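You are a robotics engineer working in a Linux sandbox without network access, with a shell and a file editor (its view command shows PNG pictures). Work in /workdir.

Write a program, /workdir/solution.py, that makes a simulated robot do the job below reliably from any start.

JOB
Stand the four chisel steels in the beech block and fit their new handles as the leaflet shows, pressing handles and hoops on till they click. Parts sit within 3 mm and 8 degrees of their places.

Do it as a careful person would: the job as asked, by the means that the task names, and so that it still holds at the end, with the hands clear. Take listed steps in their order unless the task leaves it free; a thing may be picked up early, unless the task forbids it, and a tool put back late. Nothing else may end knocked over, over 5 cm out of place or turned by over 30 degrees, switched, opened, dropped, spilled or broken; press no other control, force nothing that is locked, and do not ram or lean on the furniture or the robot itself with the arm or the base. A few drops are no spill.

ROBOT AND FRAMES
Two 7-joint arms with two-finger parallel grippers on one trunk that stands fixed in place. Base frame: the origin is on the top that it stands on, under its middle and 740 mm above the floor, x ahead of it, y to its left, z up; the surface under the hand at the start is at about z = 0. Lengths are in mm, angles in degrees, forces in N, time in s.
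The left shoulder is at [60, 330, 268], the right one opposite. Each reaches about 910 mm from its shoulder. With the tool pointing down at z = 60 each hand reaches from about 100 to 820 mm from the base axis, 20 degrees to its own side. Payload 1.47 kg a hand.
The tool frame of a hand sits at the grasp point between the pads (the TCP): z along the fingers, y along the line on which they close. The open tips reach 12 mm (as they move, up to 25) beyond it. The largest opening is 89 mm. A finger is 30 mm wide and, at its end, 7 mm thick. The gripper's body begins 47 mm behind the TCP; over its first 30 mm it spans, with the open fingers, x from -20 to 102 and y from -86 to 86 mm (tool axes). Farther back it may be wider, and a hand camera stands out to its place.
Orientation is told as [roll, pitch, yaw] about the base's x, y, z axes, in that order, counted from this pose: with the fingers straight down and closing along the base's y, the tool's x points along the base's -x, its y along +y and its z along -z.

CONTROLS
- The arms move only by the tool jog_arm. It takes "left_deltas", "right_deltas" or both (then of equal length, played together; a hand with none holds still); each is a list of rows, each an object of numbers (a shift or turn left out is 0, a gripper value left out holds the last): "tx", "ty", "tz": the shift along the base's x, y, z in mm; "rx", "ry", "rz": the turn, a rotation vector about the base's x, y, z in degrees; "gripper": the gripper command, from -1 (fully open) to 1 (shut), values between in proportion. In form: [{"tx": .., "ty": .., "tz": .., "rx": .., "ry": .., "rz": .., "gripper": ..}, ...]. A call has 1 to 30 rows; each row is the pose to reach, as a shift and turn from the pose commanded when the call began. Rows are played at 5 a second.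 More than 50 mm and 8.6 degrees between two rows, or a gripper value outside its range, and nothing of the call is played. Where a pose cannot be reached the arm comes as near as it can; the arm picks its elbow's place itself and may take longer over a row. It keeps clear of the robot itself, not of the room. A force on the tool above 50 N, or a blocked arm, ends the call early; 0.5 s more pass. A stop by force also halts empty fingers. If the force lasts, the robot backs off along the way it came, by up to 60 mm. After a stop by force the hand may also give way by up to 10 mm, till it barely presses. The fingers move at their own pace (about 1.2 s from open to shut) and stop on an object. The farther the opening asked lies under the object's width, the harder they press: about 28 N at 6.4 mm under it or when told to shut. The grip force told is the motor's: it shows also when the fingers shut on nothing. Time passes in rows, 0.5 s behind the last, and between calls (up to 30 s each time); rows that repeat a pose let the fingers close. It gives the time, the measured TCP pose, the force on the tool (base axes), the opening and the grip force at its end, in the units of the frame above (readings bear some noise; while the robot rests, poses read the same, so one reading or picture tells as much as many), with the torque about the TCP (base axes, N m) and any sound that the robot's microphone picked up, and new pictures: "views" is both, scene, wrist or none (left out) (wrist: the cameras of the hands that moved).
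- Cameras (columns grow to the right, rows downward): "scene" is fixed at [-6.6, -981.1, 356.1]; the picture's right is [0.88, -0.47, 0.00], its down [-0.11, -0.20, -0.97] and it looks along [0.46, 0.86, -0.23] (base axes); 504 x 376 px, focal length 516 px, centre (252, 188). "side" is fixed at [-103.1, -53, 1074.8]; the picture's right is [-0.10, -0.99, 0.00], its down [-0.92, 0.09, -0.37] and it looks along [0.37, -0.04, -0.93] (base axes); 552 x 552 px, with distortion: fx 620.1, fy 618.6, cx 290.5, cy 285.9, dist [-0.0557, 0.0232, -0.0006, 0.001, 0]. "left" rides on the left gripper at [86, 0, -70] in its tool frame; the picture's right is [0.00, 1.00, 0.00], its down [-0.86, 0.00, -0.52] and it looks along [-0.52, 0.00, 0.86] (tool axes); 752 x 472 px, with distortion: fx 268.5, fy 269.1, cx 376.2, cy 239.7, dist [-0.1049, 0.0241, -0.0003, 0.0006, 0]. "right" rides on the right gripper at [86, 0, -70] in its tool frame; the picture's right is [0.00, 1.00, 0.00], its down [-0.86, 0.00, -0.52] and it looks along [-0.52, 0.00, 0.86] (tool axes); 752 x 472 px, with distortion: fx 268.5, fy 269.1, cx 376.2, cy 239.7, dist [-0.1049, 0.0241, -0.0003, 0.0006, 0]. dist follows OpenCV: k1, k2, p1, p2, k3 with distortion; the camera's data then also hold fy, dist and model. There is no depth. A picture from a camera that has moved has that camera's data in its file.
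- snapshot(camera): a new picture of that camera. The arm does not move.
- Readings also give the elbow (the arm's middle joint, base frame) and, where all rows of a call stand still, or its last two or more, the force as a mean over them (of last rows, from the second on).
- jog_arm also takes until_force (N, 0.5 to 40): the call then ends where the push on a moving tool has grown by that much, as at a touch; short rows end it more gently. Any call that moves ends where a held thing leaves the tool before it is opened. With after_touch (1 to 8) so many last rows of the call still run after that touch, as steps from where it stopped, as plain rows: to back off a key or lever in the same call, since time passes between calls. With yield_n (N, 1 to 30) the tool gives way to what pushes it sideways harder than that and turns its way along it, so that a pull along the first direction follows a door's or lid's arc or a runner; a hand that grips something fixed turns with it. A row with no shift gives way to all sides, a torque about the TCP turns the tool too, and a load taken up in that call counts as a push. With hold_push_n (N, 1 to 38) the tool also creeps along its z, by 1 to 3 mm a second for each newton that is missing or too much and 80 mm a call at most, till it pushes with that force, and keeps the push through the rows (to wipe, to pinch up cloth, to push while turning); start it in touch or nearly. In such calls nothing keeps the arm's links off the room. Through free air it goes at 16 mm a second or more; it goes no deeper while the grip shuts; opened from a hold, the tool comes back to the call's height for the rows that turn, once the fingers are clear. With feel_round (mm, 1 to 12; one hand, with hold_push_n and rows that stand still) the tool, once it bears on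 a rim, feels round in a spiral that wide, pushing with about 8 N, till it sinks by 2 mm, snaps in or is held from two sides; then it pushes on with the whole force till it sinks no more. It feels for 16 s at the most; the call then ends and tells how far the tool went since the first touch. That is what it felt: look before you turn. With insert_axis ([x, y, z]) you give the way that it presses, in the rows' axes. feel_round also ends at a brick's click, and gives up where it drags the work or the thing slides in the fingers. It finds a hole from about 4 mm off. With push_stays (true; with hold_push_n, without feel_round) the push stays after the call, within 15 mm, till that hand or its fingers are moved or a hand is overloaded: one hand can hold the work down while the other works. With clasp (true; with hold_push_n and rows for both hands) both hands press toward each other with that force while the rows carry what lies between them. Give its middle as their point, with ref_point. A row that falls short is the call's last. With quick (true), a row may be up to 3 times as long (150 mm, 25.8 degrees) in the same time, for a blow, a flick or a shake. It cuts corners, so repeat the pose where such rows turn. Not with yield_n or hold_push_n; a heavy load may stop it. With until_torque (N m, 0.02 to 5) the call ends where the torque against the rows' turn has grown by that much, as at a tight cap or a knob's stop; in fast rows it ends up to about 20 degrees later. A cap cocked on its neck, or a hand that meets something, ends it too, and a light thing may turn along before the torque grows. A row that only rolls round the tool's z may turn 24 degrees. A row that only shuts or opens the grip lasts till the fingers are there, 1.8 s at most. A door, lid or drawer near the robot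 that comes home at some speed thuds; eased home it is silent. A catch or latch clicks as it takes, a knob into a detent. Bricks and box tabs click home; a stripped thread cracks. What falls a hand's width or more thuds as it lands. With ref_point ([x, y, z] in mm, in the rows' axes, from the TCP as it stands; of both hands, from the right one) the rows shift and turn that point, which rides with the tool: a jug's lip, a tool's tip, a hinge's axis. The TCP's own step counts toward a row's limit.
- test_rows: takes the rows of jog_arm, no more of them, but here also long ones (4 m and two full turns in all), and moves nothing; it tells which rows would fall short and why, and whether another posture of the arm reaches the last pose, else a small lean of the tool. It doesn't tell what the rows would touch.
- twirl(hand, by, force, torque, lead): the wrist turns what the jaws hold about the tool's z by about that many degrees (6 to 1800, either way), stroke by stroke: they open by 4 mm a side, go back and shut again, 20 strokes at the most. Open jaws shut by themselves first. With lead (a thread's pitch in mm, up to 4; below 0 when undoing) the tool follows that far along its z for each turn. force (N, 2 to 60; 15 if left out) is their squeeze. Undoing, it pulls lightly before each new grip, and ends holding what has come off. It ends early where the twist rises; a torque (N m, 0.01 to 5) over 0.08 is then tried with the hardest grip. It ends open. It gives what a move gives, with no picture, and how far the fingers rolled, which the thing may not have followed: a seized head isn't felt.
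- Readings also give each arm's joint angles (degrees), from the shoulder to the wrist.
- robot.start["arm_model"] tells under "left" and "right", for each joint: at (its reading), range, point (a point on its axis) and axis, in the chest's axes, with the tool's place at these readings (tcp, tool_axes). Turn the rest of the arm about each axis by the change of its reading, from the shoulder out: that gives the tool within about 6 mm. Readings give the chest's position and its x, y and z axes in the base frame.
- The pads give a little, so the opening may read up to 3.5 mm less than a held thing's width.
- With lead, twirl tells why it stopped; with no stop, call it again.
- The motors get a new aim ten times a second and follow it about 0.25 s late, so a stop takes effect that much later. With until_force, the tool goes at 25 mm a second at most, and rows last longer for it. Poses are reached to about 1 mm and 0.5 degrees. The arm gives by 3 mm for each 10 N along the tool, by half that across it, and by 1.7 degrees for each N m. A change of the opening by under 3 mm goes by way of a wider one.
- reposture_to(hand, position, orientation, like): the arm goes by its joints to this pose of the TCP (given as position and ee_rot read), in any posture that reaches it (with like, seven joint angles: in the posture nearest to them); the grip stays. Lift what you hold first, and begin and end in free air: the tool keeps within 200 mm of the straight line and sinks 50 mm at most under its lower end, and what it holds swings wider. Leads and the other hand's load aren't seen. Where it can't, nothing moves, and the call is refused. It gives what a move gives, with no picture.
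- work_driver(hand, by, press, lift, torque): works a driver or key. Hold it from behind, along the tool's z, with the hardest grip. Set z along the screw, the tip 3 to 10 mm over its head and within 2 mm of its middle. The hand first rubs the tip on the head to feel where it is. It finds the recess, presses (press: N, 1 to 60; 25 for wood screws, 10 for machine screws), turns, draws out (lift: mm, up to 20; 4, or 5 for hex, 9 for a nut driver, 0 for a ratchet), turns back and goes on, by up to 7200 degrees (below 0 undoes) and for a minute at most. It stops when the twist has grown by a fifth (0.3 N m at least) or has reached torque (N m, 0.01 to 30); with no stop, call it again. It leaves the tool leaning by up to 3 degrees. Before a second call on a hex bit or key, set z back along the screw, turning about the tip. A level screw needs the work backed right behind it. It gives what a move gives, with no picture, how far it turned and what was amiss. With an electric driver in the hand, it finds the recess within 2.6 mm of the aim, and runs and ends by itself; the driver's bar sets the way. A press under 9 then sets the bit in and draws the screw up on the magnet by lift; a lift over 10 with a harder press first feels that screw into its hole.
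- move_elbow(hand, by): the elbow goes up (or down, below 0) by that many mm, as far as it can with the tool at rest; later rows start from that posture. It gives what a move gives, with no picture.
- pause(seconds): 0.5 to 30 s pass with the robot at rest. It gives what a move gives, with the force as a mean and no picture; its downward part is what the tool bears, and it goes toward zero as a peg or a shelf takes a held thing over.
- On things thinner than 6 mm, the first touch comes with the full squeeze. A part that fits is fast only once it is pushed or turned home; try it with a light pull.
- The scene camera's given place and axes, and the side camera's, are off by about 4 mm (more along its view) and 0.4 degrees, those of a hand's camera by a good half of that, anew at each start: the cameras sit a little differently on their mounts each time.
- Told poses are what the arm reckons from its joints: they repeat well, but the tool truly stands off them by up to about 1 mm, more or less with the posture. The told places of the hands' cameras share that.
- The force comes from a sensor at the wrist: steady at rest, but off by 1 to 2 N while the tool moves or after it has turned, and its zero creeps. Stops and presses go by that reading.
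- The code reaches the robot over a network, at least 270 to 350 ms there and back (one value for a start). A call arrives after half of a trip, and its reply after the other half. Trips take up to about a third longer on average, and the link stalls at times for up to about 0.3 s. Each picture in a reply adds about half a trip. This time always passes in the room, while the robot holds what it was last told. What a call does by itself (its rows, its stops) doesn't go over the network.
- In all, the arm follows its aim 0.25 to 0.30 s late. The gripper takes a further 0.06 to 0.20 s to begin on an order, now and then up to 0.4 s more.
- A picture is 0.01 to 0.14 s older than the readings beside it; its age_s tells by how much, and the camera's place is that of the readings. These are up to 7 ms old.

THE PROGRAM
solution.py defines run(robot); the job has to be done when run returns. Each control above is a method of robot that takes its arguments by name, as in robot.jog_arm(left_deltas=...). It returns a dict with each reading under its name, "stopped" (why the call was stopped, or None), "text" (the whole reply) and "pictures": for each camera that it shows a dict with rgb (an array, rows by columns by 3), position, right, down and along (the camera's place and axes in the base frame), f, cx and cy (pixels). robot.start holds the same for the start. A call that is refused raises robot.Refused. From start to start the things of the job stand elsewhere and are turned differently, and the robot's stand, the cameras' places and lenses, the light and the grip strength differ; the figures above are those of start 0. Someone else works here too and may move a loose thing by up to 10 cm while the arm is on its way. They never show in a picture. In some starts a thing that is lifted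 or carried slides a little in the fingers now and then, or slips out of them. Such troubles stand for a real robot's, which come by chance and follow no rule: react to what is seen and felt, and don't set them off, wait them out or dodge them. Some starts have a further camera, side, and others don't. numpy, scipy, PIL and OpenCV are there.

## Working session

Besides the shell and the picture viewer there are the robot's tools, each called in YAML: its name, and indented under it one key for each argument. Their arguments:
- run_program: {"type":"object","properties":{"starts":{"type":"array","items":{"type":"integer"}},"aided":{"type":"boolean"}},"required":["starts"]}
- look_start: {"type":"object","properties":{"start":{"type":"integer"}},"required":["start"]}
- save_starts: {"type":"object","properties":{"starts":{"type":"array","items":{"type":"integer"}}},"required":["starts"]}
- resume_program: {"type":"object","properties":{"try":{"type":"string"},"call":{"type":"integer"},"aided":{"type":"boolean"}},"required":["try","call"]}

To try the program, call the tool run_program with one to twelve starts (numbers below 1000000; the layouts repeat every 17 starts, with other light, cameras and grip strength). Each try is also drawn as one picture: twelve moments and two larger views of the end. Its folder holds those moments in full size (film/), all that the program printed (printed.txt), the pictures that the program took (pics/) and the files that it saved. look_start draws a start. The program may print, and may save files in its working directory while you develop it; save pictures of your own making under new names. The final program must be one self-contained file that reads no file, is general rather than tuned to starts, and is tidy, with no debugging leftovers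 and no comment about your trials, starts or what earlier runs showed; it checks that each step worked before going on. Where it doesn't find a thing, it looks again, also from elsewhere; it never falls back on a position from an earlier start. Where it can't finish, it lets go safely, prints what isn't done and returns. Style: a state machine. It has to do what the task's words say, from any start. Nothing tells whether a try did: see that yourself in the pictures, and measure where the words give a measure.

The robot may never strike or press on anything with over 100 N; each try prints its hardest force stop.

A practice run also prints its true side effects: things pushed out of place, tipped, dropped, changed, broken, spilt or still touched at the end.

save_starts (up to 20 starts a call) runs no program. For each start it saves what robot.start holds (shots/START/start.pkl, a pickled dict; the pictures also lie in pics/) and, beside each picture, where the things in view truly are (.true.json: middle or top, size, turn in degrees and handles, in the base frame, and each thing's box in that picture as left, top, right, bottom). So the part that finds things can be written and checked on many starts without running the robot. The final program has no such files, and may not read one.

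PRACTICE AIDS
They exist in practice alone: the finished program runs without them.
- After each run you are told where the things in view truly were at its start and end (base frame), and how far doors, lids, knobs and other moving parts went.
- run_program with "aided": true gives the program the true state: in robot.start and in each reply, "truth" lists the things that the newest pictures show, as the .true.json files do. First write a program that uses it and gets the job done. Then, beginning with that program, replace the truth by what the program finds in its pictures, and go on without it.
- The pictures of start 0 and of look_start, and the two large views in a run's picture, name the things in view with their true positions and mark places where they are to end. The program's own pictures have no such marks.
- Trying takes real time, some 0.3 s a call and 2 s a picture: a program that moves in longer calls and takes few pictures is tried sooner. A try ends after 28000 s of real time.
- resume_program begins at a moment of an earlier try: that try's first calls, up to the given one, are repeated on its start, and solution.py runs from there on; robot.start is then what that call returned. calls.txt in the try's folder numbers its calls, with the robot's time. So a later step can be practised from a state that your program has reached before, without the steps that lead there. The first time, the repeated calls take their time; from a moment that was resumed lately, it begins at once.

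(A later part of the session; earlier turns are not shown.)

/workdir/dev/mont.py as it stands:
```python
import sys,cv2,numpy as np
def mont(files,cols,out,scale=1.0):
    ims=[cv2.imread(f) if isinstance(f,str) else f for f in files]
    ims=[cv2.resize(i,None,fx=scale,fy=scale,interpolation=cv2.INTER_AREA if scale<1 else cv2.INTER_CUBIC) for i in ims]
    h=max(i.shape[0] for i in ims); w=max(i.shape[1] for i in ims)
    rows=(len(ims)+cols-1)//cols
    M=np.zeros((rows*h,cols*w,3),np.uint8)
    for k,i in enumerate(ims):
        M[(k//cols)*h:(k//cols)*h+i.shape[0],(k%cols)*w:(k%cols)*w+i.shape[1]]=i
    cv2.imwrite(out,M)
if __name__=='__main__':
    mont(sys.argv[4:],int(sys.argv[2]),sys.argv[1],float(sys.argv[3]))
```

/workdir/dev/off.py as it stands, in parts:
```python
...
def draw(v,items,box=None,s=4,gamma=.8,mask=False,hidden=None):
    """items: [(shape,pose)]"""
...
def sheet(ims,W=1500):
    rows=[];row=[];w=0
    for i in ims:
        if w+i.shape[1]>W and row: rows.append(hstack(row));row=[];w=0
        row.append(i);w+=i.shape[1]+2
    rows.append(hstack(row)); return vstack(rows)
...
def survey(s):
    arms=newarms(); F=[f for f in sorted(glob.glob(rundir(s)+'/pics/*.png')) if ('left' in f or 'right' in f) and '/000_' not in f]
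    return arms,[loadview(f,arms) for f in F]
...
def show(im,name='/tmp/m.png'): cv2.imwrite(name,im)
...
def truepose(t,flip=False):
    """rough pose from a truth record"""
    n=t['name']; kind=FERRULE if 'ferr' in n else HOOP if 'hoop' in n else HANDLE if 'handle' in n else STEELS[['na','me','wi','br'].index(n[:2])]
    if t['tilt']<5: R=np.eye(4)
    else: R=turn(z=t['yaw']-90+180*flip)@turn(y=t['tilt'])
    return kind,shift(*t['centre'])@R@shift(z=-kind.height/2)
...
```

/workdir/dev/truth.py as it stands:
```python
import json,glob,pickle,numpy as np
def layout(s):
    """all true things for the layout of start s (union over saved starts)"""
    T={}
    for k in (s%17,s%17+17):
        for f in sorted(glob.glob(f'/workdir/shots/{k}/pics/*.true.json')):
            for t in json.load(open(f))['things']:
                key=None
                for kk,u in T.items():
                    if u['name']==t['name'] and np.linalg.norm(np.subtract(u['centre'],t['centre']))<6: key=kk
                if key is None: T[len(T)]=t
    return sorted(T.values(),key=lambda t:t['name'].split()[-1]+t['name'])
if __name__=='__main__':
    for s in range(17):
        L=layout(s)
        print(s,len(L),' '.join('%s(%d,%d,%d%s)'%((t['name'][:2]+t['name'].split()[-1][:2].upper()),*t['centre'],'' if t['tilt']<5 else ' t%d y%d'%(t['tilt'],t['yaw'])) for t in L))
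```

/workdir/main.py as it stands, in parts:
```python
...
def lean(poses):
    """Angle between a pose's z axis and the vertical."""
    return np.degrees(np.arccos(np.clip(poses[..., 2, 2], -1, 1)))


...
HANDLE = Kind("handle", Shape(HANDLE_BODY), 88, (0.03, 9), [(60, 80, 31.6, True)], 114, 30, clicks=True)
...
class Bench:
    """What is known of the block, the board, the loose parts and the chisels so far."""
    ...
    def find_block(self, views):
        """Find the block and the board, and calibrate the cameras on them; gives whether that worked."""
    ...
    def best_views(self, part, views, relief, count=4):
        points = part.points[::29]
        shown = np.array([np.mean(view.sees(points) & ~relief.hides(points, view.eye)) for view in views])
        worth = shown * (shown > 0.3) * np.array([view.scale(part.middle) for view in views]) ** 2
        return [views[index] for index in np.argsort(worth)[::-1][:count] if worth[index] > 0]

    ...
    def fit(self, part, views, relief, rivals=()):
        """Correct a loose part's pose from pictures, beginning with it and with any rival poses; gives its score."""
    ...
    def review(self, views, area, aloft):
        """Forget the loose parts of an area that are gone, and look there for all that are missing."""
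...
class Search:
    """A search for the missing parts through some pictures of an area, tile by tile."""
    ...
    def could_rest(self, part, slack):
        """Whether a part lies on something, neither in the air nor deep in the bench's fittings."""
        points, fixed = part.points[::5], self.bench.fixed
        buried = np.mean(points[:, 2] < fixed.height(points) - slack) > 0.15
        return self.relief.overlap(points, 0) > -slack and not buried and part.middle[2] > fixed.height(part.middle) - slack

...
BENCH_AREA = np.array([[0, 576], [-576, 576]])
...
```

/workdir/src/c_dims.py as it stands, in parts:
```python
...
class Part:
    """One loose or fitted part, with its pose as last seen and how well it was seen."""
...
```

View /tmp/m.png

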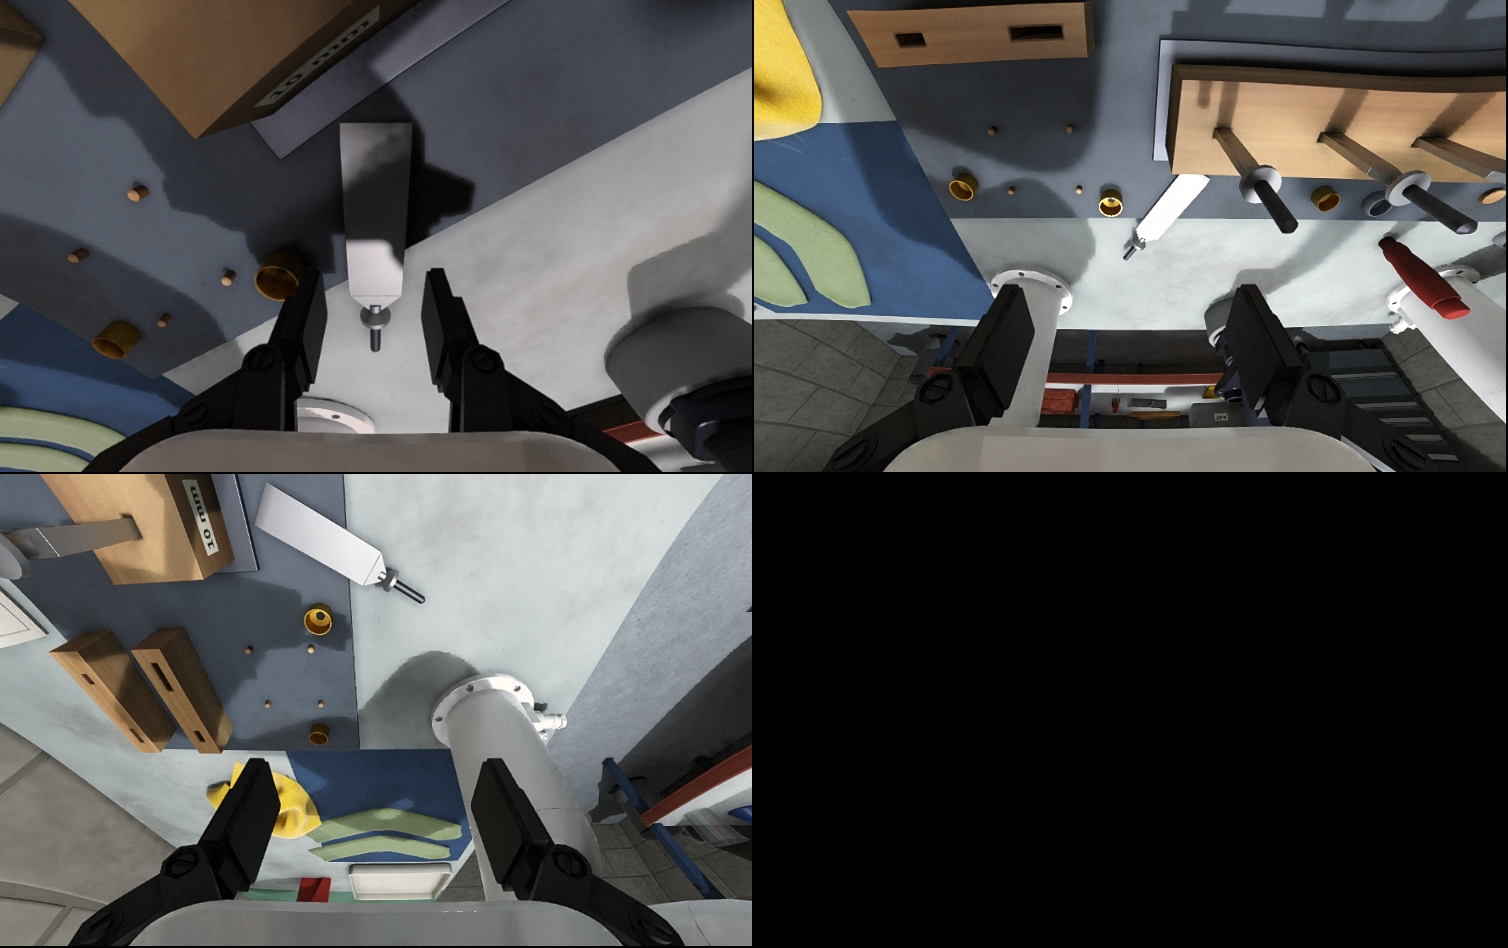

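```bash
cd /workdir/dev; (python t_find.py 34 35 36 37 38 39 40 41 42 > /tmp/a.txt & python t_find.py 43 44 45 46 47 48 49 50 > /tmp/b.txt; wait); cat /tmp/a.txt /tmp/b.txt
```

```text
34 True True 3+36s | han 0.55 | fer 0.62 | chi 0.47 | hoo 0.57 sh 0.48 0.51 0.47 0.44 204
35 True True 3+28s | han 0.62 | fer 0.69 | chi 0.59 | hoo 0.73 sh 0.66 0.67 0.67 0.63 207
36 True True 3+27s | han 0.58 | fer 0.73 | chi 0.54 | hoo 0.59 sh 0.60 0.65 0.62 0.57 217
37 True True 3+26s | han 0.52 | fer 0.60 | chi 0.59 | hoo 0.61 (d1 0/180) sh 0.66 0.69 0.66 0.61 217
38 True True 3+28s | han 0.66 | fer 0.74 | chi 0.55 | hoo 0.53 sh 0.65 0.64 0.65 0.48 218
39 True True 3+29s | han 0.57 MISS[157.0, -128.0, 15.0] | fer 0.54 | chi 0.51 | hoo 0.57 sh 0.61 0.63 0.57 0.56 218
40 True True 3+27s | han 0.68 | fer 0.77 | chi 0.61 | hoo 0.77 sh 0.68 0.68 0.68 0.64 218
41 True True 3+36s | han 0.63 | fer 0.54 | chi 0.46 (d3 92/90) | hoo 0.62 sh 0.68 0.59 0.61 0.51 218
42 True True 3+35s | han 0.74 | fer 0.77 | chi 0.52 | hoo 0.58 sh 0.67 0.71 0.65 0.47 218
43 True True 3+34s | han 0.64 | fer 0.57 | chi 0.48 | hoo 0.70 sh 0.59 0.59 0.59 0.43 206
44 True True 3+38s | han 0.67 | fer 0.67 | chi 0.47 (d4 82/86) | hoo 0.70 sh 0.58 0.60 0.54 0.43 208
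45 True True 3+33s | han 0.62 | fer 0.64 | chi 0.50 | hoo 0.69 sh 0.61 0.58 0.58 0.45 215
46 True True 3+22s | han 0.61 | fer 0.67 | chi 0.58 | hoo 0.62 sh 0.62 0.65 0.58 0.58 215
47 True True 3+26s | han 0.61 | fer 0.63 | chi 0.57 | hoo 0.55 sh 0.65 0.66 0.64 0.50 215
48 True True 3+26s | han 0.63 | fer 0.55 | chi 0.50 | hoo 0.69 sh 0.61 0.63 0.52 0.60 215
49 True True 3+28s | han 0.60 | fer 0.75 | chi 0.60 | hoo 0.69 sh 0.69 0.70 0.69 0.58 218
50 True True 3+27s | han 0.58 | fer 0.74 | chi 0.56 | hoo 0.65 sh 0.63 0.70 0.64 0.62 218
```

```bash
cd /workdir/dev; cat > v.py <<'E'
from off import *
s=39; arms,V=survey(s); B=Bench(); B.find_block(V)
it=Search.is_there
def f(self,part,n):
    m=part.middle; s0=part.score; l=lean(part.pose); r=it(self,part,n)
    if part.kind is HANDLE: print('%.2f'%s0,m,'%.0f'%l,'->',r,'%.2f'%part.score,part.middle,'%.0f'%lean(part.pose),part.colour[0]-part.colour[2],self.could_rest(part,5))
    return r
Search.is_there=f
B.missing=lambda m=B.missing: collections.Counter({k:v for k,v in m().items() if k is HANDLE})
B.review(V,BENCH_AREA,False)
t=[t for t in layout(s) if 'handle' in t['name'] and t['tilt']>50][0]; print(t)
ims=[]
for fl in (0,1):
    k,p=truepose(t,fl); P=Part(k,p); W=B.best_views(P,V,B.fixed); print(B.fit(P,W,B.fixed),P.middle); ims+=[draw(v,[(k.shape,P.pose)],s=3) for v in W]
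show(sheet(ims))
E
python v.py | head -60
```

```text
0.61 [ 424.5  -391.5    69.25] 0 -> True 0.63 [ 425.31 -391.71   68.59] 0 0.8617699146270752 True
0.52 [ 226.5  -481.5    69.25] 0 -> True 0.57 [ 226.85 -481.38   68.37] 0 0.3677248954772949 True
0.48 [ 430.5  -181.5    69.25] 0 -> True 0.59 [ 431.1  -182.31   68.9 ] 0 0.6466269493103027 True
0.23 [ 157.5  -130.5    15.42] 88 -> False 0.34 [ 157.57 -130.22   13.66] 90 0.0 True
0.22 [445.5  439.5   17.66] 95 -> False 0.21 [445.74 440.15  17.89] 94 0.0 True
0.22 [ 541.5  -166.5    31.01] 81 -> False 0.25 [ 540.35 -165.28   32.26] 84 0.0 True
0.21 [ 541.5  -148.5    27.42] 88 -> False 0.17 [ 540.88 -149.89   26.36] 89 0.0 False
0.20 [394.5  460.5   19.01] 81 -> False 0.21 [395.07 461.2   18.95] 81 0.0 True
0.20 [ 316.5  -331.5    69.25] 0 -> False 0.15 [ 317.43 -331.85   68.76] 1 0.0 True
0.20 [  16.5  -385.5    15.42] 88 -> False 0.12 [  16.69 -384.69   15.7 ] 88 0.0 True
0.19 [322.5  472.5   17.66] 95 -> False 0.22 [323.16 473.34  16.02] 96 0.0 True
0.19 [ 175.5  -130.5    19.01] 81 -> False 0.20 [ 176.   -129.39   19.78] 84 0.0 True
0.19 [ 550.5  -121.5    69.25] 0 -> False 0.16 [ 549.76 -121.51   70.31] 0 0.0 True
0.19 [  34.5  -391.5    31.01] 81 -> False 0.10 [  35.45 -391.2    30.28] 81 0.0 True
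0.19 [  25.5  -388.5    19.01] 81 -> False 0.14 [  26.62 -386.52   20.06] 79 0.0 True
0.19 [ 166.5  -127.5    17.66] 95 -> False 0.22 [ 163.5  -126.67   18.94] 85 0.0 True
0.18 [433.5  433.5   19.01] 81 -> False 0.23 [434.15 433.24  18.68] 79 0.0 True
0.18 [ 574.5  -349.5    57.25] 0 -> False 0.11 [ 574.82 -351.59   57.57] 3 0.0 True
0.18 [ 145.5  -124.5    17.66] 95 -> False 0.22 [ 144.99 -125.04   15.39] 94 0.0 True
0.18 [430.5  448.5   19.01] 81 -> False 0.19 [430.91 449.26  17.76] 98 0.0 True
0.18 [ 538.5  -157.5    29.66] 95 -> False 0.23 [ 538.53 -158.04   31.51] 95 0.0 True
0.17 [421.5  445.5   19.01] 81 -> False 0.17 [421.87 445.62  18.2 ] 100 0.0 True
0.17 [ 400.5  -397.5    69.25] 0 -> False 0.16 [ 401.45 -398.61   68.38] 1 0.0 True
0.17 [ 541.5  -136.5    27.42] 88 -> False 0.21 [ 541.74 -137.54   26.03] 90 0.0 False
0.17 [  22.5  -385.5    27.42] 88 -> False 0.14 [  23.56 -385.62   26.22] 87 0.0 True
0.17 [ 535.5  -148.5    17.66] 95 -> False 0.16 [ 534.9  -149.19   18.41] 95 0.0 True
0.17 [  19.5  -412.5    15.42] 88 -> False 0.07 [  19.71 -410.87   17.61] 87 0.0 False
0.16 [382.5  400.5   17.66] 95 -> False 0.18 [382.47 400.84  18.05] 92 0.0 True
0.16 [406.5  430.5   19.01] 81 -> False 0.21 [404.9  429.89  21.14] 80 0.0 True
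0.16 [   4.5  -397.5    15.42] 88 -> False 0.15 [   3.6  -399.1    15.51] 86 0.0 True
0.16 [448.5  448.5   19.01] 81 -> False 0.22 [449.5  449.51  18.42] 77 0.0 True
0.16 [382.5  442.5   19.01] 81 -> False 0.21 [381.82 441.99  19.23] 81 0.0 True
0.16 [397.5  469.5   17.66] 95 -> False 0.24 [397.99 467.61  18.36] 96 0.0 True
0.16 [370.5  478.5   15.42] 88 -> False 0.22 [369.61 477.1   17.32] 88 0.0 True
0.16 [  49.5  -394.5    31.01] 81 -> False 0.12 [  50.1  -394.52   31.22] 80 0.0 True
0.16 [373.5  511.5   19.01] 81 -> False 0.20 [373.26 511.33  21.29] 79 0.0 True
0.16 [388.5  508.5   19.01] 81 -> False 0.19 [389.09 510.36  19.41] 79 0.0 True
0.16 [466.5  454.5   17.66] 95 -> False 0.16 [466.21 456.29  18.16] 99 0.0 True
0.16 [457.5  451.5   15.42] 88 -> False 0.21 [457.44 453.24  16.03] 89 0.0 True
0.16 [382.5  478.5   17.66] 95 -> False 0.21 [381.67 478.41  17.76] 94 0.0 True
0.15 [385.5  457.5   17.66] 95 -> False 0.19 [387.45 456.86  17.92] 97 0.0 True
0.15 [ 553.5  -340.5    57.25] 0 -> False 0.12 [ 554.03 -339.66   57.99] 1 0.0 True
0.15 [403.5  457.5   19.01] 81 -> False 0.18 [404.23 458.1   18.14] 84 0.0 True
0.15 [361.5  511.5   15.42] 88 -> False 0.19 [359.48 511.6   16.2 ] 89 0.0 True
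{'name': 'ash handle', 'centre': [157.0, -128.0, 15.0], 'size': [32.0, 32.0, 114.0], 'yaw': 79.0, 'tilt': 89, 'foot_top_z': [-6.0, 36.0], 'box': [228, -7, 260, 72]}
0.36559452129095293 [ 157.68 -128.03   13.86]
0.39254274024827873 [ 157.74 -128.7    14.83]
```

View /tmp/m.png

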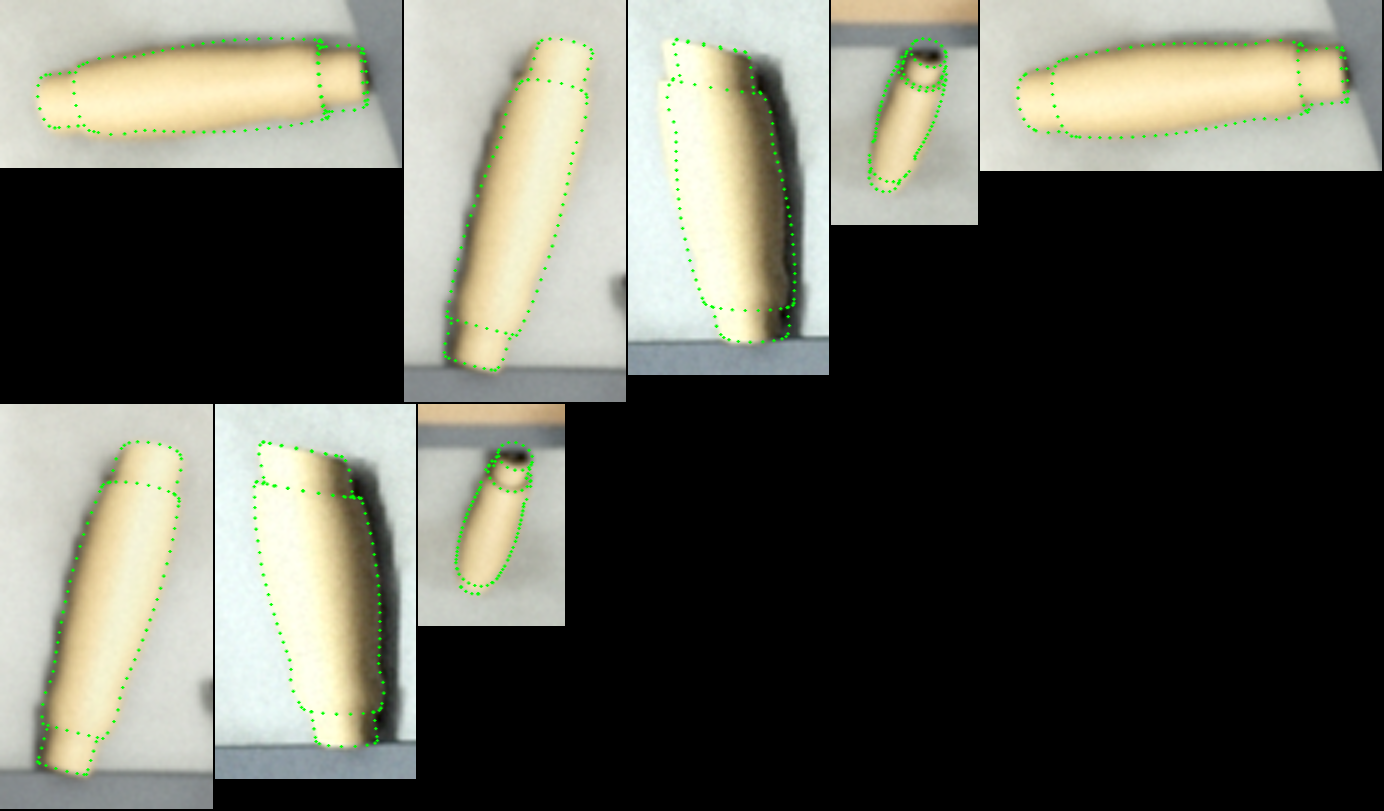

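```bash
cd /workdir; ls; wc -l src/*.py; cat dev/build.sh; cat dev/wrapper.py; ls runs | tail -20
```

```text
__pycache__
dev
main.py
pics
runs
shots
solution.py
src
start0
   103 src/a_head.py
   135 src/b_shapes.py
   160 src/c_dims.py
   275 src/d_view.py
   156 src/e_arm.py
   482 src/f_bench.py
   151 src/g_mover.py
   287 src/h_plan.py
   416 src/i_job.py
  2165 total
#!/bin/bash
cd /workdir; cat src/[a-z]_*.py > main.py
import sys; sys.path.insert(0,'/workdir'); sys.path.insert(0,'/workdir/dev')
import main, hooks
def run(robot):
    S,log,done=hooks.install(main)
    try: main.run(robot)
    except S['Abort']: print('ABORTED')
    finally: done()
015_start4
016_start0
016_start1
016_start13
016_start16
016_start19
016_start3
016_start5
016_start6
017_start0
018_start3
018_start5
019_start3
020_start51
020_start52
020_start57
020_start60
020_start64
020_start65
022_start65
```

```bash
cd /workdir; cat src/a_head.py src/b_shapes.py src/c_dims.py
```

```text
"""Stand four chisel steels in the beech block and fit their ferrules, handles and hoops.

Things are found by matching edge models to the pictures of the two wrist cameras.
Grasps and paths are planned over a height map of the bench, and a state machine
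(class Job) moves one part at a time.  Lengths are in mm, angles in degrees.
"""
import collections
import contextlib
import functools
import itertools

import cv2
import numpy as np
from scipy.spatial.transform import Rotation

# ---------------------------------------------------------------- poses

UP = np.array([0.0, 0.0, 1.0])
POINTING_DOWN = np.diag([-1.0, 1.0, -1.0, 1.0])


def shift(x=0.0, y=0.0, z=0.0):
    """Translations as 4x4 poses; the arguments may be arrays."""
    offset = np.stack(np.broadcast_arrays(x, y, z), -1)
    poses = np.tile(np.eye(4), offset.shape[:-1] + (1, 1))
    poses[..., :3, 3] = offset
    return poses


def turn(x=0.0, y=0.0, z=0.0):
    """Turns by a rotation vector as 4x4 poses; the arguments may be arrays."""
    vector = np.stack(np.broadcast_arrays(x, y, z), -1)
    poses = np.tile(np.eye(4), vector.shape[:-1] + (1, 1))
    matrices = Rotation.from_rotvec(vector.reshape(-1, 3), degrees=True).as_matrix()
    poses[..., :3, :3] = matrices.reshape(vector.shape[:-1] + (3, 3))
    return poses


def raised(poses, height):
    return shift(z=height) @ poses


def rotation_vector(poses):
    matrices = poses[..., :3, :3]
    vectors = Rotation.from_matrix(matrices.reshape(-1, 3, 3)).as_rotvec(degrees=True)
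    return vectors.reshape(matrices.shape[:-1])


def inverse(poses):
    return np.linalg.inv(poses)


def rotated(poses, vectors):
    return vectors @ np.swapaxes(poses[..., :3, :3], -1, -2)


def placed(poses, points):
    return rotated(poses, points) + poses[..., None, :3, 3]


def origin(poses):
    return poses[..., :3, 3]


def length(vectors):
    return np.sqrt(np.einsum("...i,...i", vectors, vectors))


def heading(vectors):
    return np.degrees(np.arctan2(vectors[..., 1], vectors[..., 0]))


def lean(poses):
    """Angle between a pose's z axis and the vertical."""
    return np.degrees(np.arccos(np.clip(poses[..., 2, 2], -1, 1)))


def aligned(pose, target):
    """A pose brought onto a target's place and axis by the least turn."""
    axis = np.cross(pose[:3, 2], target[:3, 2])
    swing = turn(*np.degrees(np.arcsin(length(axis))) * axis / max(length(axis), 1e-9))
    return shift(*origin(target)) @ swing @ shift(*-origin(pose)) @ pose


def wrapped(angle):
    return (angle + 180) % 360 - 180


def grid(*axes):
    """All combinations of the given values, one a row."""
    return np.array(list(itertools.product(*axes)), float)


def spaced(low, high, step):
    return np.linspace(low, high, int(np.ceil(abs(high - low) / step)) + 1)


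def box_points(xs, ys, zs, step):
    """Points on the faces of a box."""
    points = grid(*(spaced(*span, step) for span in (xs, ys, zs)))
    on_face = (points == points.min(0)) | (points == points.max(0))
    return points[on_face.any(1)]


# ---------------------------------------------------------------- shapes

class Turned:
    """Edges of a body of revolution about z: its rims and its outline.

    profile: (radius, height) corners, running up the outside and down the inside.
    rims: {index of a corner: how plainly its rim shows}.
    """

    def __init__(self, profile, rims, step):
        self.profile = np.array(profile, float)
        rows = []
        for index, weight in rims.items():
            radius, height = self.profile[index]
            count = 2 * max(4, round(np.pi * radius / step))
            rows += [(radius, height, 0, 2 * np.pi * (k + 0.5) / count, 0,
                      weight * 2 * np.pi * radius / count) for k in range(count)]
        for (r0, h0), (r1, h1) in zip(self.profile, self.profile[1:]):
            if h1 - h0 > 1.5:
                count = max(1, round((h1 - h0) / step))
                rows += [(r0 + (r1 - r0) * t, h0 + (h1 - h0) * t, (r1 - r0) / (h1 - h0), 0, side,
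                          (h1 - h0) / count)
                         for t in (np.arange(count) + 0.5) / count for side in (-1, 1)]
        self.radius, self.height, self.slope, self.angle, self.side, self.weight = np.array(rows).T
        self.shows = self._visibility()

    def _locate(self, off_axis, above):
        cosine = (self.radius + self.slope * above) / np.maximum(off_axis, 1e-6)
        angle = np.where(self.side == 0, self.angle, self.side * np.arccos(np.clip(cosine, -1, 1)))
        return angle, (self.side == 0) | (np.abs(cosine) < 0.95)

    def _visibility(self):
        """Whether the body hides each sample, for lines of sight 0, 3, .. 180 degrees off z."""
        size = self.profile.max() + 15
        solid = np.zeros((int(10 * size) + 40,) * 2, np.uint8)
        cv2.fillPoly(solid, [np.round(10 * self.profile + 20).astype(np.int32)], 1)
        solid[:, :20] = solid[:, 20:21]
        solid = cv2.erode(solid, np.ones((5, 5), np.uint8))
        reach = np.geomspace(0.5, size, 90)[:, None]
        table = []
        for polar in np.radians(np.arange(0, 181, 3)):
            angle, _ = self._locate(1e4 * np.sin(polar), 1e4 * np.cos(polar))
            radius = np.hypot(self.radius * np.cos(angle) + reach * np.sin(polar),
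                              self.radius * np.sin(angle))
            cells = 10 * np.array([self.height + reach * np.cos(polar), radius]) + 20
            table.append(~solid[tuple(np.clip(cells, 0, len(solid) - 1).astype(int))].any(0))
        return np.array(table)

    def edges(self, eyes):
        off_axis, above = length(eyes[:, :2])[:, None], eyes[:, 2:] - self.height
        angle, exists = self._locate(off_axis, above)
        polar = np.degrees(np.arctan2(np.abs(off_axis - self.radius * np.cos(angle)), above))
        shows = exists & self.shows[np.round(polar / 3).astype(int), np.arange(len(self.radius))]
        angle = angle + np.radians(heading(eyes))[:, None]
        cos, sin, one = np.cos(angle), np.sin(angle), np.ones_like(angle)
        points = np.stack([self.radius * cos, self.radius * sin, self.height * one], -1)
        along = np.where(self.side[:, None] == 0, np.stack([-sin, cos, 0 * one], -1),
                         np.stack([self.slope * cos, self.slope * sin, one], -1))
        return points, along * (self.weight * shows)[..., None]

    def surface(self):
        rings = []
        for low, high in zip(self.profile, np.roll(self.profile, -1, 0)):
            for t in spaced(0, 1, 2 / max(length(high - low), 2))[:-1]:
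                radius, height = low + t * (high - low)
                angle = np.linspace(0, 2 * np.pi, 4 * int(radius) + 4, endpoint=False)
                rings.append(np.c_[radius * np.cos(angle), radius * np.sin(angle), 0 * angle + height])
        return np.vstack(rings)


class Faceted:
    """Edges of a convex solid given by two matching polygons, its lower and its upper face.

    creases: how plainly an edge between two visible faces shows.
    """

    def __init__(self, lower, upper, step, creases=1.0):
        self.lower, self.upper = np.array(lower, float), np.array(upper, float)
        self.creases = creases
        centre = (self.lower + self.upper).mean(0) / 2

        def outward(a, b, c):
            normal = np.cross(b - a, c - a)
            return normal * np.sign(normal @ (a - centre))

        count = len(self.lower)
        sides = [outward(self.lower[k], self.lower[(k + 1) % count], self.upper[k]) for k in range(count)]
        lines = [(self.lower[k], self.upper[k], sides[k - 1], sides[k]) for k in range(count)]
        for face in (self.lower, self.upper):
            lines += [(face[k], face[(k + 1) % count], outward(*face[:3]), sides[k]) for k in range(count)]
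        rows = []
        for a, b, first, second in lines:
            count = round(length(b - a) / step)
            rows += [(a + (b - a) * (k + 0.5) / count, (b - a) / count, first, second) for k in range(count)]
        self.points, self.along, self.first, self.second = np.swapaxes(rows, 0, 1)

    def edges(self, eyes):
        sight = eyes[:, None] - self.points
        facing = sum(((sight * normal).sum(-1) > 0).astype(int) for normal in (self.first, self.second))
        weight = np.array([0.0, 1.0, self.creases])[facing]
        return np.broadcast_to(self.points, sight.shape), self.along * weight[..., None]

    def surface(self):
        points = []
        for face in (self.lower, self.upper):
            middle = face.mean(0)
            for a, b in zip(face, np.roll(face, -1, 0)):
                rim = a + np.outer(spaced(0, 1, 1.4 / length(b - a)), b - a)
                steps = spaced(0, 1, 1.4 / length(np.cross(middle - a, b - a)) * length(b - a))
                points.append((rim + steps[:, None, None] * (middle - rim)).reshape(-1, 3))
        return np.vstack(points)


def box(xs, ys, zs, step):
    corners = [(xs[0], ys[0]), (xs[1], ys[0]), (xs[1], ys[1]), (xs[0], ys[1])]
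    return Faceted(*([(x, y, z) for x, y in corners] for z in zs), step)


class Shape:
    """A rigid thing made of pieces, each lifted along z by some amount."""

    def __init__(self, *pieces):
        self.pieces = [piece if isinstance(piece, tuple) else (piece, 0.0) for piece in pieces]
        self.centre = self.edges(np.full((1, 3), 500.0))[0].mean(1)

    def edges(self, eyes):
        """Edge points and their weighted directions, seen from eyes given in the shape's frame."""
        parts = [piece.edges(eyes - lift * UP) for piece, lift in self.pieces]
        points = [part[0] + lift * UP for part, (_, lift) in zip(parts, self.pieces)]
        return np.concatenate(points, 1), np.concatenate([part[1] for part in parts], 1)

    def surface(self):
        return np.vstack([piece.surface() + lift * UP for piece, lift in self.pieces])


BOARD_TOP, BLOCK_TOP, SLOT_FOOT, RACK_TOP, RACK_FOOT = 12.0, 70.0, 28.0, 54.0, 16.0
BLADE_WIDTHS = (10, 16, 22, 30)
SLOT_Y = (117, 39, -39, -117)
RACK_SLOTS = ((135, 235), (55, 315), (135, 315), (55, 235))


def slot(y, width):
    return box((-3, 3), (y - width / 2 - 0.6, y + width / 2 + 0.6), (BLOCK_TOP - 1.1, BLOCK_TOP - 1), 3)


BLOCK = Shape(box((-32, 32), (-148, 148), (18, BLOCK_TOP), 8), box((-47.5, 47.5), (-157.5, 157.5), (12, 18), 12),
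              *map(slot, SLOT_Y, BLADE_WIDTHS))
BOARD = Shape(box((-120, 180), (-390, 390), (0, BOARD_TOP), 14),
              box((41, 69), (205, 345), (BOARD_TOP, RACK_TOP), 8),
              box((121, 149), (205, 345), (BOARD_TOP, RACK_TOP), 8))

HANDLE_BODY = Turned([(0, 0), (9.4, 0), (9.4, 14.4), (11.9, 14.4), (13.9, 23.5), (12.7, 32), (14.4, 46),
                      (15.3, 57), (15.8, 68), (15.3, 85), (13.6, 100), (11.2, 100), (11.2, 112),
                      (9.8, 114.5), (0, 114.5)], {1: 1, 3: 0.5, 10: 1, 11: 1, 13: 1}, 4)
HOOP_BODY = Turned([(12.8, 0), (13.8, 0), (13.8, 10), (12.7, 12.6), (11.5, 12.6), (11.5, 1.5)],
                   {0: 1, 1: 1, 3: 1, 4: 1}, 3.5)
FERRULE_BODY = Turned([(3.9, 0), (11.5, 0), (11.5, 16), (10, 16), (10, 1.5), (3.9, 1.5)],
                      {1: 1, 2: 1, 3: 1, 4: 0.4, 5: 1}, 3)
SHANK = Turned([(0, 104), (4.5, 104), (9.4, 108.7), (9.4, 112), (3.3, 112), (3.3, 141.5), (1.3, 144),
                (0, 144)], {2: 0.7, 3: 1, 5: 0.5, 6: 2}, 3)


def blade(width):
    side = np.array([(2.5, 4.5, 104), (2.5, width / 2, 91), (2.5, width / 2, 8), (0.3, width / 2, 0)])
    face = np.vstack([side, side[::-1] * (1, -1, 1)])
    return Faceted(face * (-1, 1, 1), face, 4, creases=0.3)


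def circle(radius, height):
    return placed(turn(z=np.arange(0, 360, 15)), np.array([[radius, 0, height]]))[:, 0]


FERRULE_MARKS = [(circle(10.7, 16), circle(8.5, 16), (0, 0, 1)), (circle(5.4, 0), circle(2.4, 0), (0, 0, -1))]


class Kind:
    """A sort of part: its shape, how it rests, where it is held and where it belongs.

    lying: its lean when it lies on a level surface.
    warmth: the range in which the log of its red over its blue lies.
    holds: (from height, to height, width, whether round) of the stretches that the pads may bear on.
    seat: the height of its foot over the steel's foot when it is fitted.
    entry: how far above its seat it first meets what it goes on or in.
    marks: what tells which way round it is, if its outline doesn't: points on either side of an edge,
        and the way that the face with that edge looks.
    """

    def __init__(self, name, shape, lying, warmth, holds, seat, entry, size=None, clicks=False, marks=()):
        self.name, self.shape, self.lying, self.warmth = name, shape, lying, warmth
        self.holds, self.seat, self.entry, self.size, self.clicks = holds, seat, entry, size, clicks
        self.marks, self.is_steel = marks, size is not None
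        self.points = shape.surface()
        self.height = self.points[:, 2].max()
        self.radius = length(self.points[:, :2]).max()
        self.is_ring = self.height < 20
        if self.is_ring:
            self.level, self.leaning = self.attitudes([0, 40, lying]), self.attitudes([20, 65])
        else:
            self.level = self.attitudes([lying - 7, lying, lying + 7] + [0] * (not self.is_steel))
            self.leaning = self.attitudes(lying + np.r_[-78:-13:8, 14:79:8])

    def has_warmth(self, warmth):
        return (self.warmth[0] < warmth) & (warmth < self.warmth[1])

    def attitudes(self, tilts):
        """Poses with the middle over the origin and the lowest point at height 0, and points along their undersides."""
        poses, undersides = [], []
        for tilt in tilts:
            pose = turn(y=tilt) @ shift(z=-self.height / 2)
            pose = raised(pose, -placed(pose, self.points)[:, 2].min())
            points = placed(pose, self.points) * (1, 0, 1)
            stations = np.linspace(points[:, 0].min(), points[:, 0].max(), 12)[:, None]
            lowest = (points[:, 2] * np.sin(np.radians(tilt or 90)) + 3 * np.abs(points[:, 0] - stations)).argmin(1)
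            spins = turn(z=np.arange(0, 360, 30 if self.is_ring else 7.5) if tilt else [0])
            poses.append(spins @ pose)
            undersides.append(placed(spins, points[lowest]))
        return np.concatenate(poses), np.concatenate(undersides)


STEELS = [Kind(f"{width} mm steel", Shape(blade(width), SHANK), 86, (-9, 0.3),
               [(115, 141, 6.6, True), (55, 90, width, False)], 0, BLOCK_TOP - SLOT_FOOT, size)
          for size, width in enumerate(BLADE_WIDTHS)]
FERRULE = Kind("ferrule", Shape(FERRULE_BODY), 90, (0.2, 9), [(0, 16, 23, True)], 112, 32, marks=FERRULE_MARKS)
HANDLE = Kind("handle", Shape(HANDLE_BODY), 88, (0.03, 9), [(60, 80, 31.6, True)], 114, 30, clicks=True)
HOOP = Kind("hoop", Shape(HOOP_BODY), 90, (-9, 0.2), [(0, 10, 27.6, True)], 214, 14.5, clicks=True)


def build(size):
    """The kinds of part that make up one chisel, in the leaflet's order."""
    return [STEELS[size], FERRULE, HANDLE, HOOP]


class Part:
    """One loose or fitted part, with its pose as last seen and how well it was seen."""

    def __init__(self, kind, pose, score=0.0):
        self.kind, self.pose, self.score = kind, pose, score
        self.size = kind.size
        self.colour, self.refusals = np.zeros(3), [0] * 4
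        self.fitted, self.failures, self.parkings, self.conviction = False, 0, 0, 0.0

    @property
    def middle(self):
        return placed(self.pose, self.kind.height / 2 * UP[None])[0]

    @property
    def points(self):
        return placed(self.pose, self.kind.points)

    @property
    def upright(self):
        return lean(self.pose) < 8

    def meets(self, other):
        """Whether the two would take up the same room."""
        if length(self.middle - other.middle) > (self.kind.height + other.kind.height) / 2 + 15:
            return False
        local = placed(inverse(other.pose), self.points[::5])
        inside = (length(local[:, :2]) < other.kind.radius - 2) & (local[:, 2] > 0) & (local[:, 2] < other.kind.height)
        return inside.mean() > 0.12 or length(self.middle - other.middle) < 12

    def doubt(self, size):
        """Note that it would not click onto a chisel: it may be upside down, or belong on another."""
        self.conviction -= 0.08
        self.refusals[size] += 1

    def turned_over(self):
        half = self.kind.height / 2
        return self.pose @ shift(z=half) @ turn(y=180) @ shift(z=-half)

    def open_ends(self):
        """The ways in which those of its ends look that can be seen from above."""
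        return [normal for normal in (self.pose[:3, 2], -self.pose[:3, 2]) if normal[2] > -0.3]

    def merit(self, views, hidden):
        """How well some pictures bear out that it is this way round."""
        total = 0.0 if self.kind.marks else self.score
        for view, (here, there, normal) in itertools.product(views, self.kind.marks):
            pairs = placed(self.pose, np.array([here, there]))
            sight = view.eye - pairs[0].mean(0)
            facing = rotated(self.pose, np.array(normal)) @ sight / length(sight)
            shown = view.sees(pairs[0]) & ~hidden(pairs[0], view.eye)
            if facing > 0.3 and shown.mean() > 0.5:
                levels = LOG_LEVELS[sample(view.rgb, view.project(pairs[:, shown]))]
                contrast = np.median(np.abs(levels[0] - levels[1]).mean(1))
                total += facing * (140 / length(sight)) ** 2 * (min(contrast, 0.4) - 0.07)
        return total

    def read_colour(self, views, hidden):
        """Note its median log colour in the pictures that show it."""
        points = self.points[::7]
        levels = [LOG_LEVELS[sample(view.rgb, view.project(points))][view.sees(points) & ~hidden(points, view.eye)]
                  for view in views]
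        self.colour = np.median(np.vstack(levels + [np.zeros(3)]), axis=0)
```

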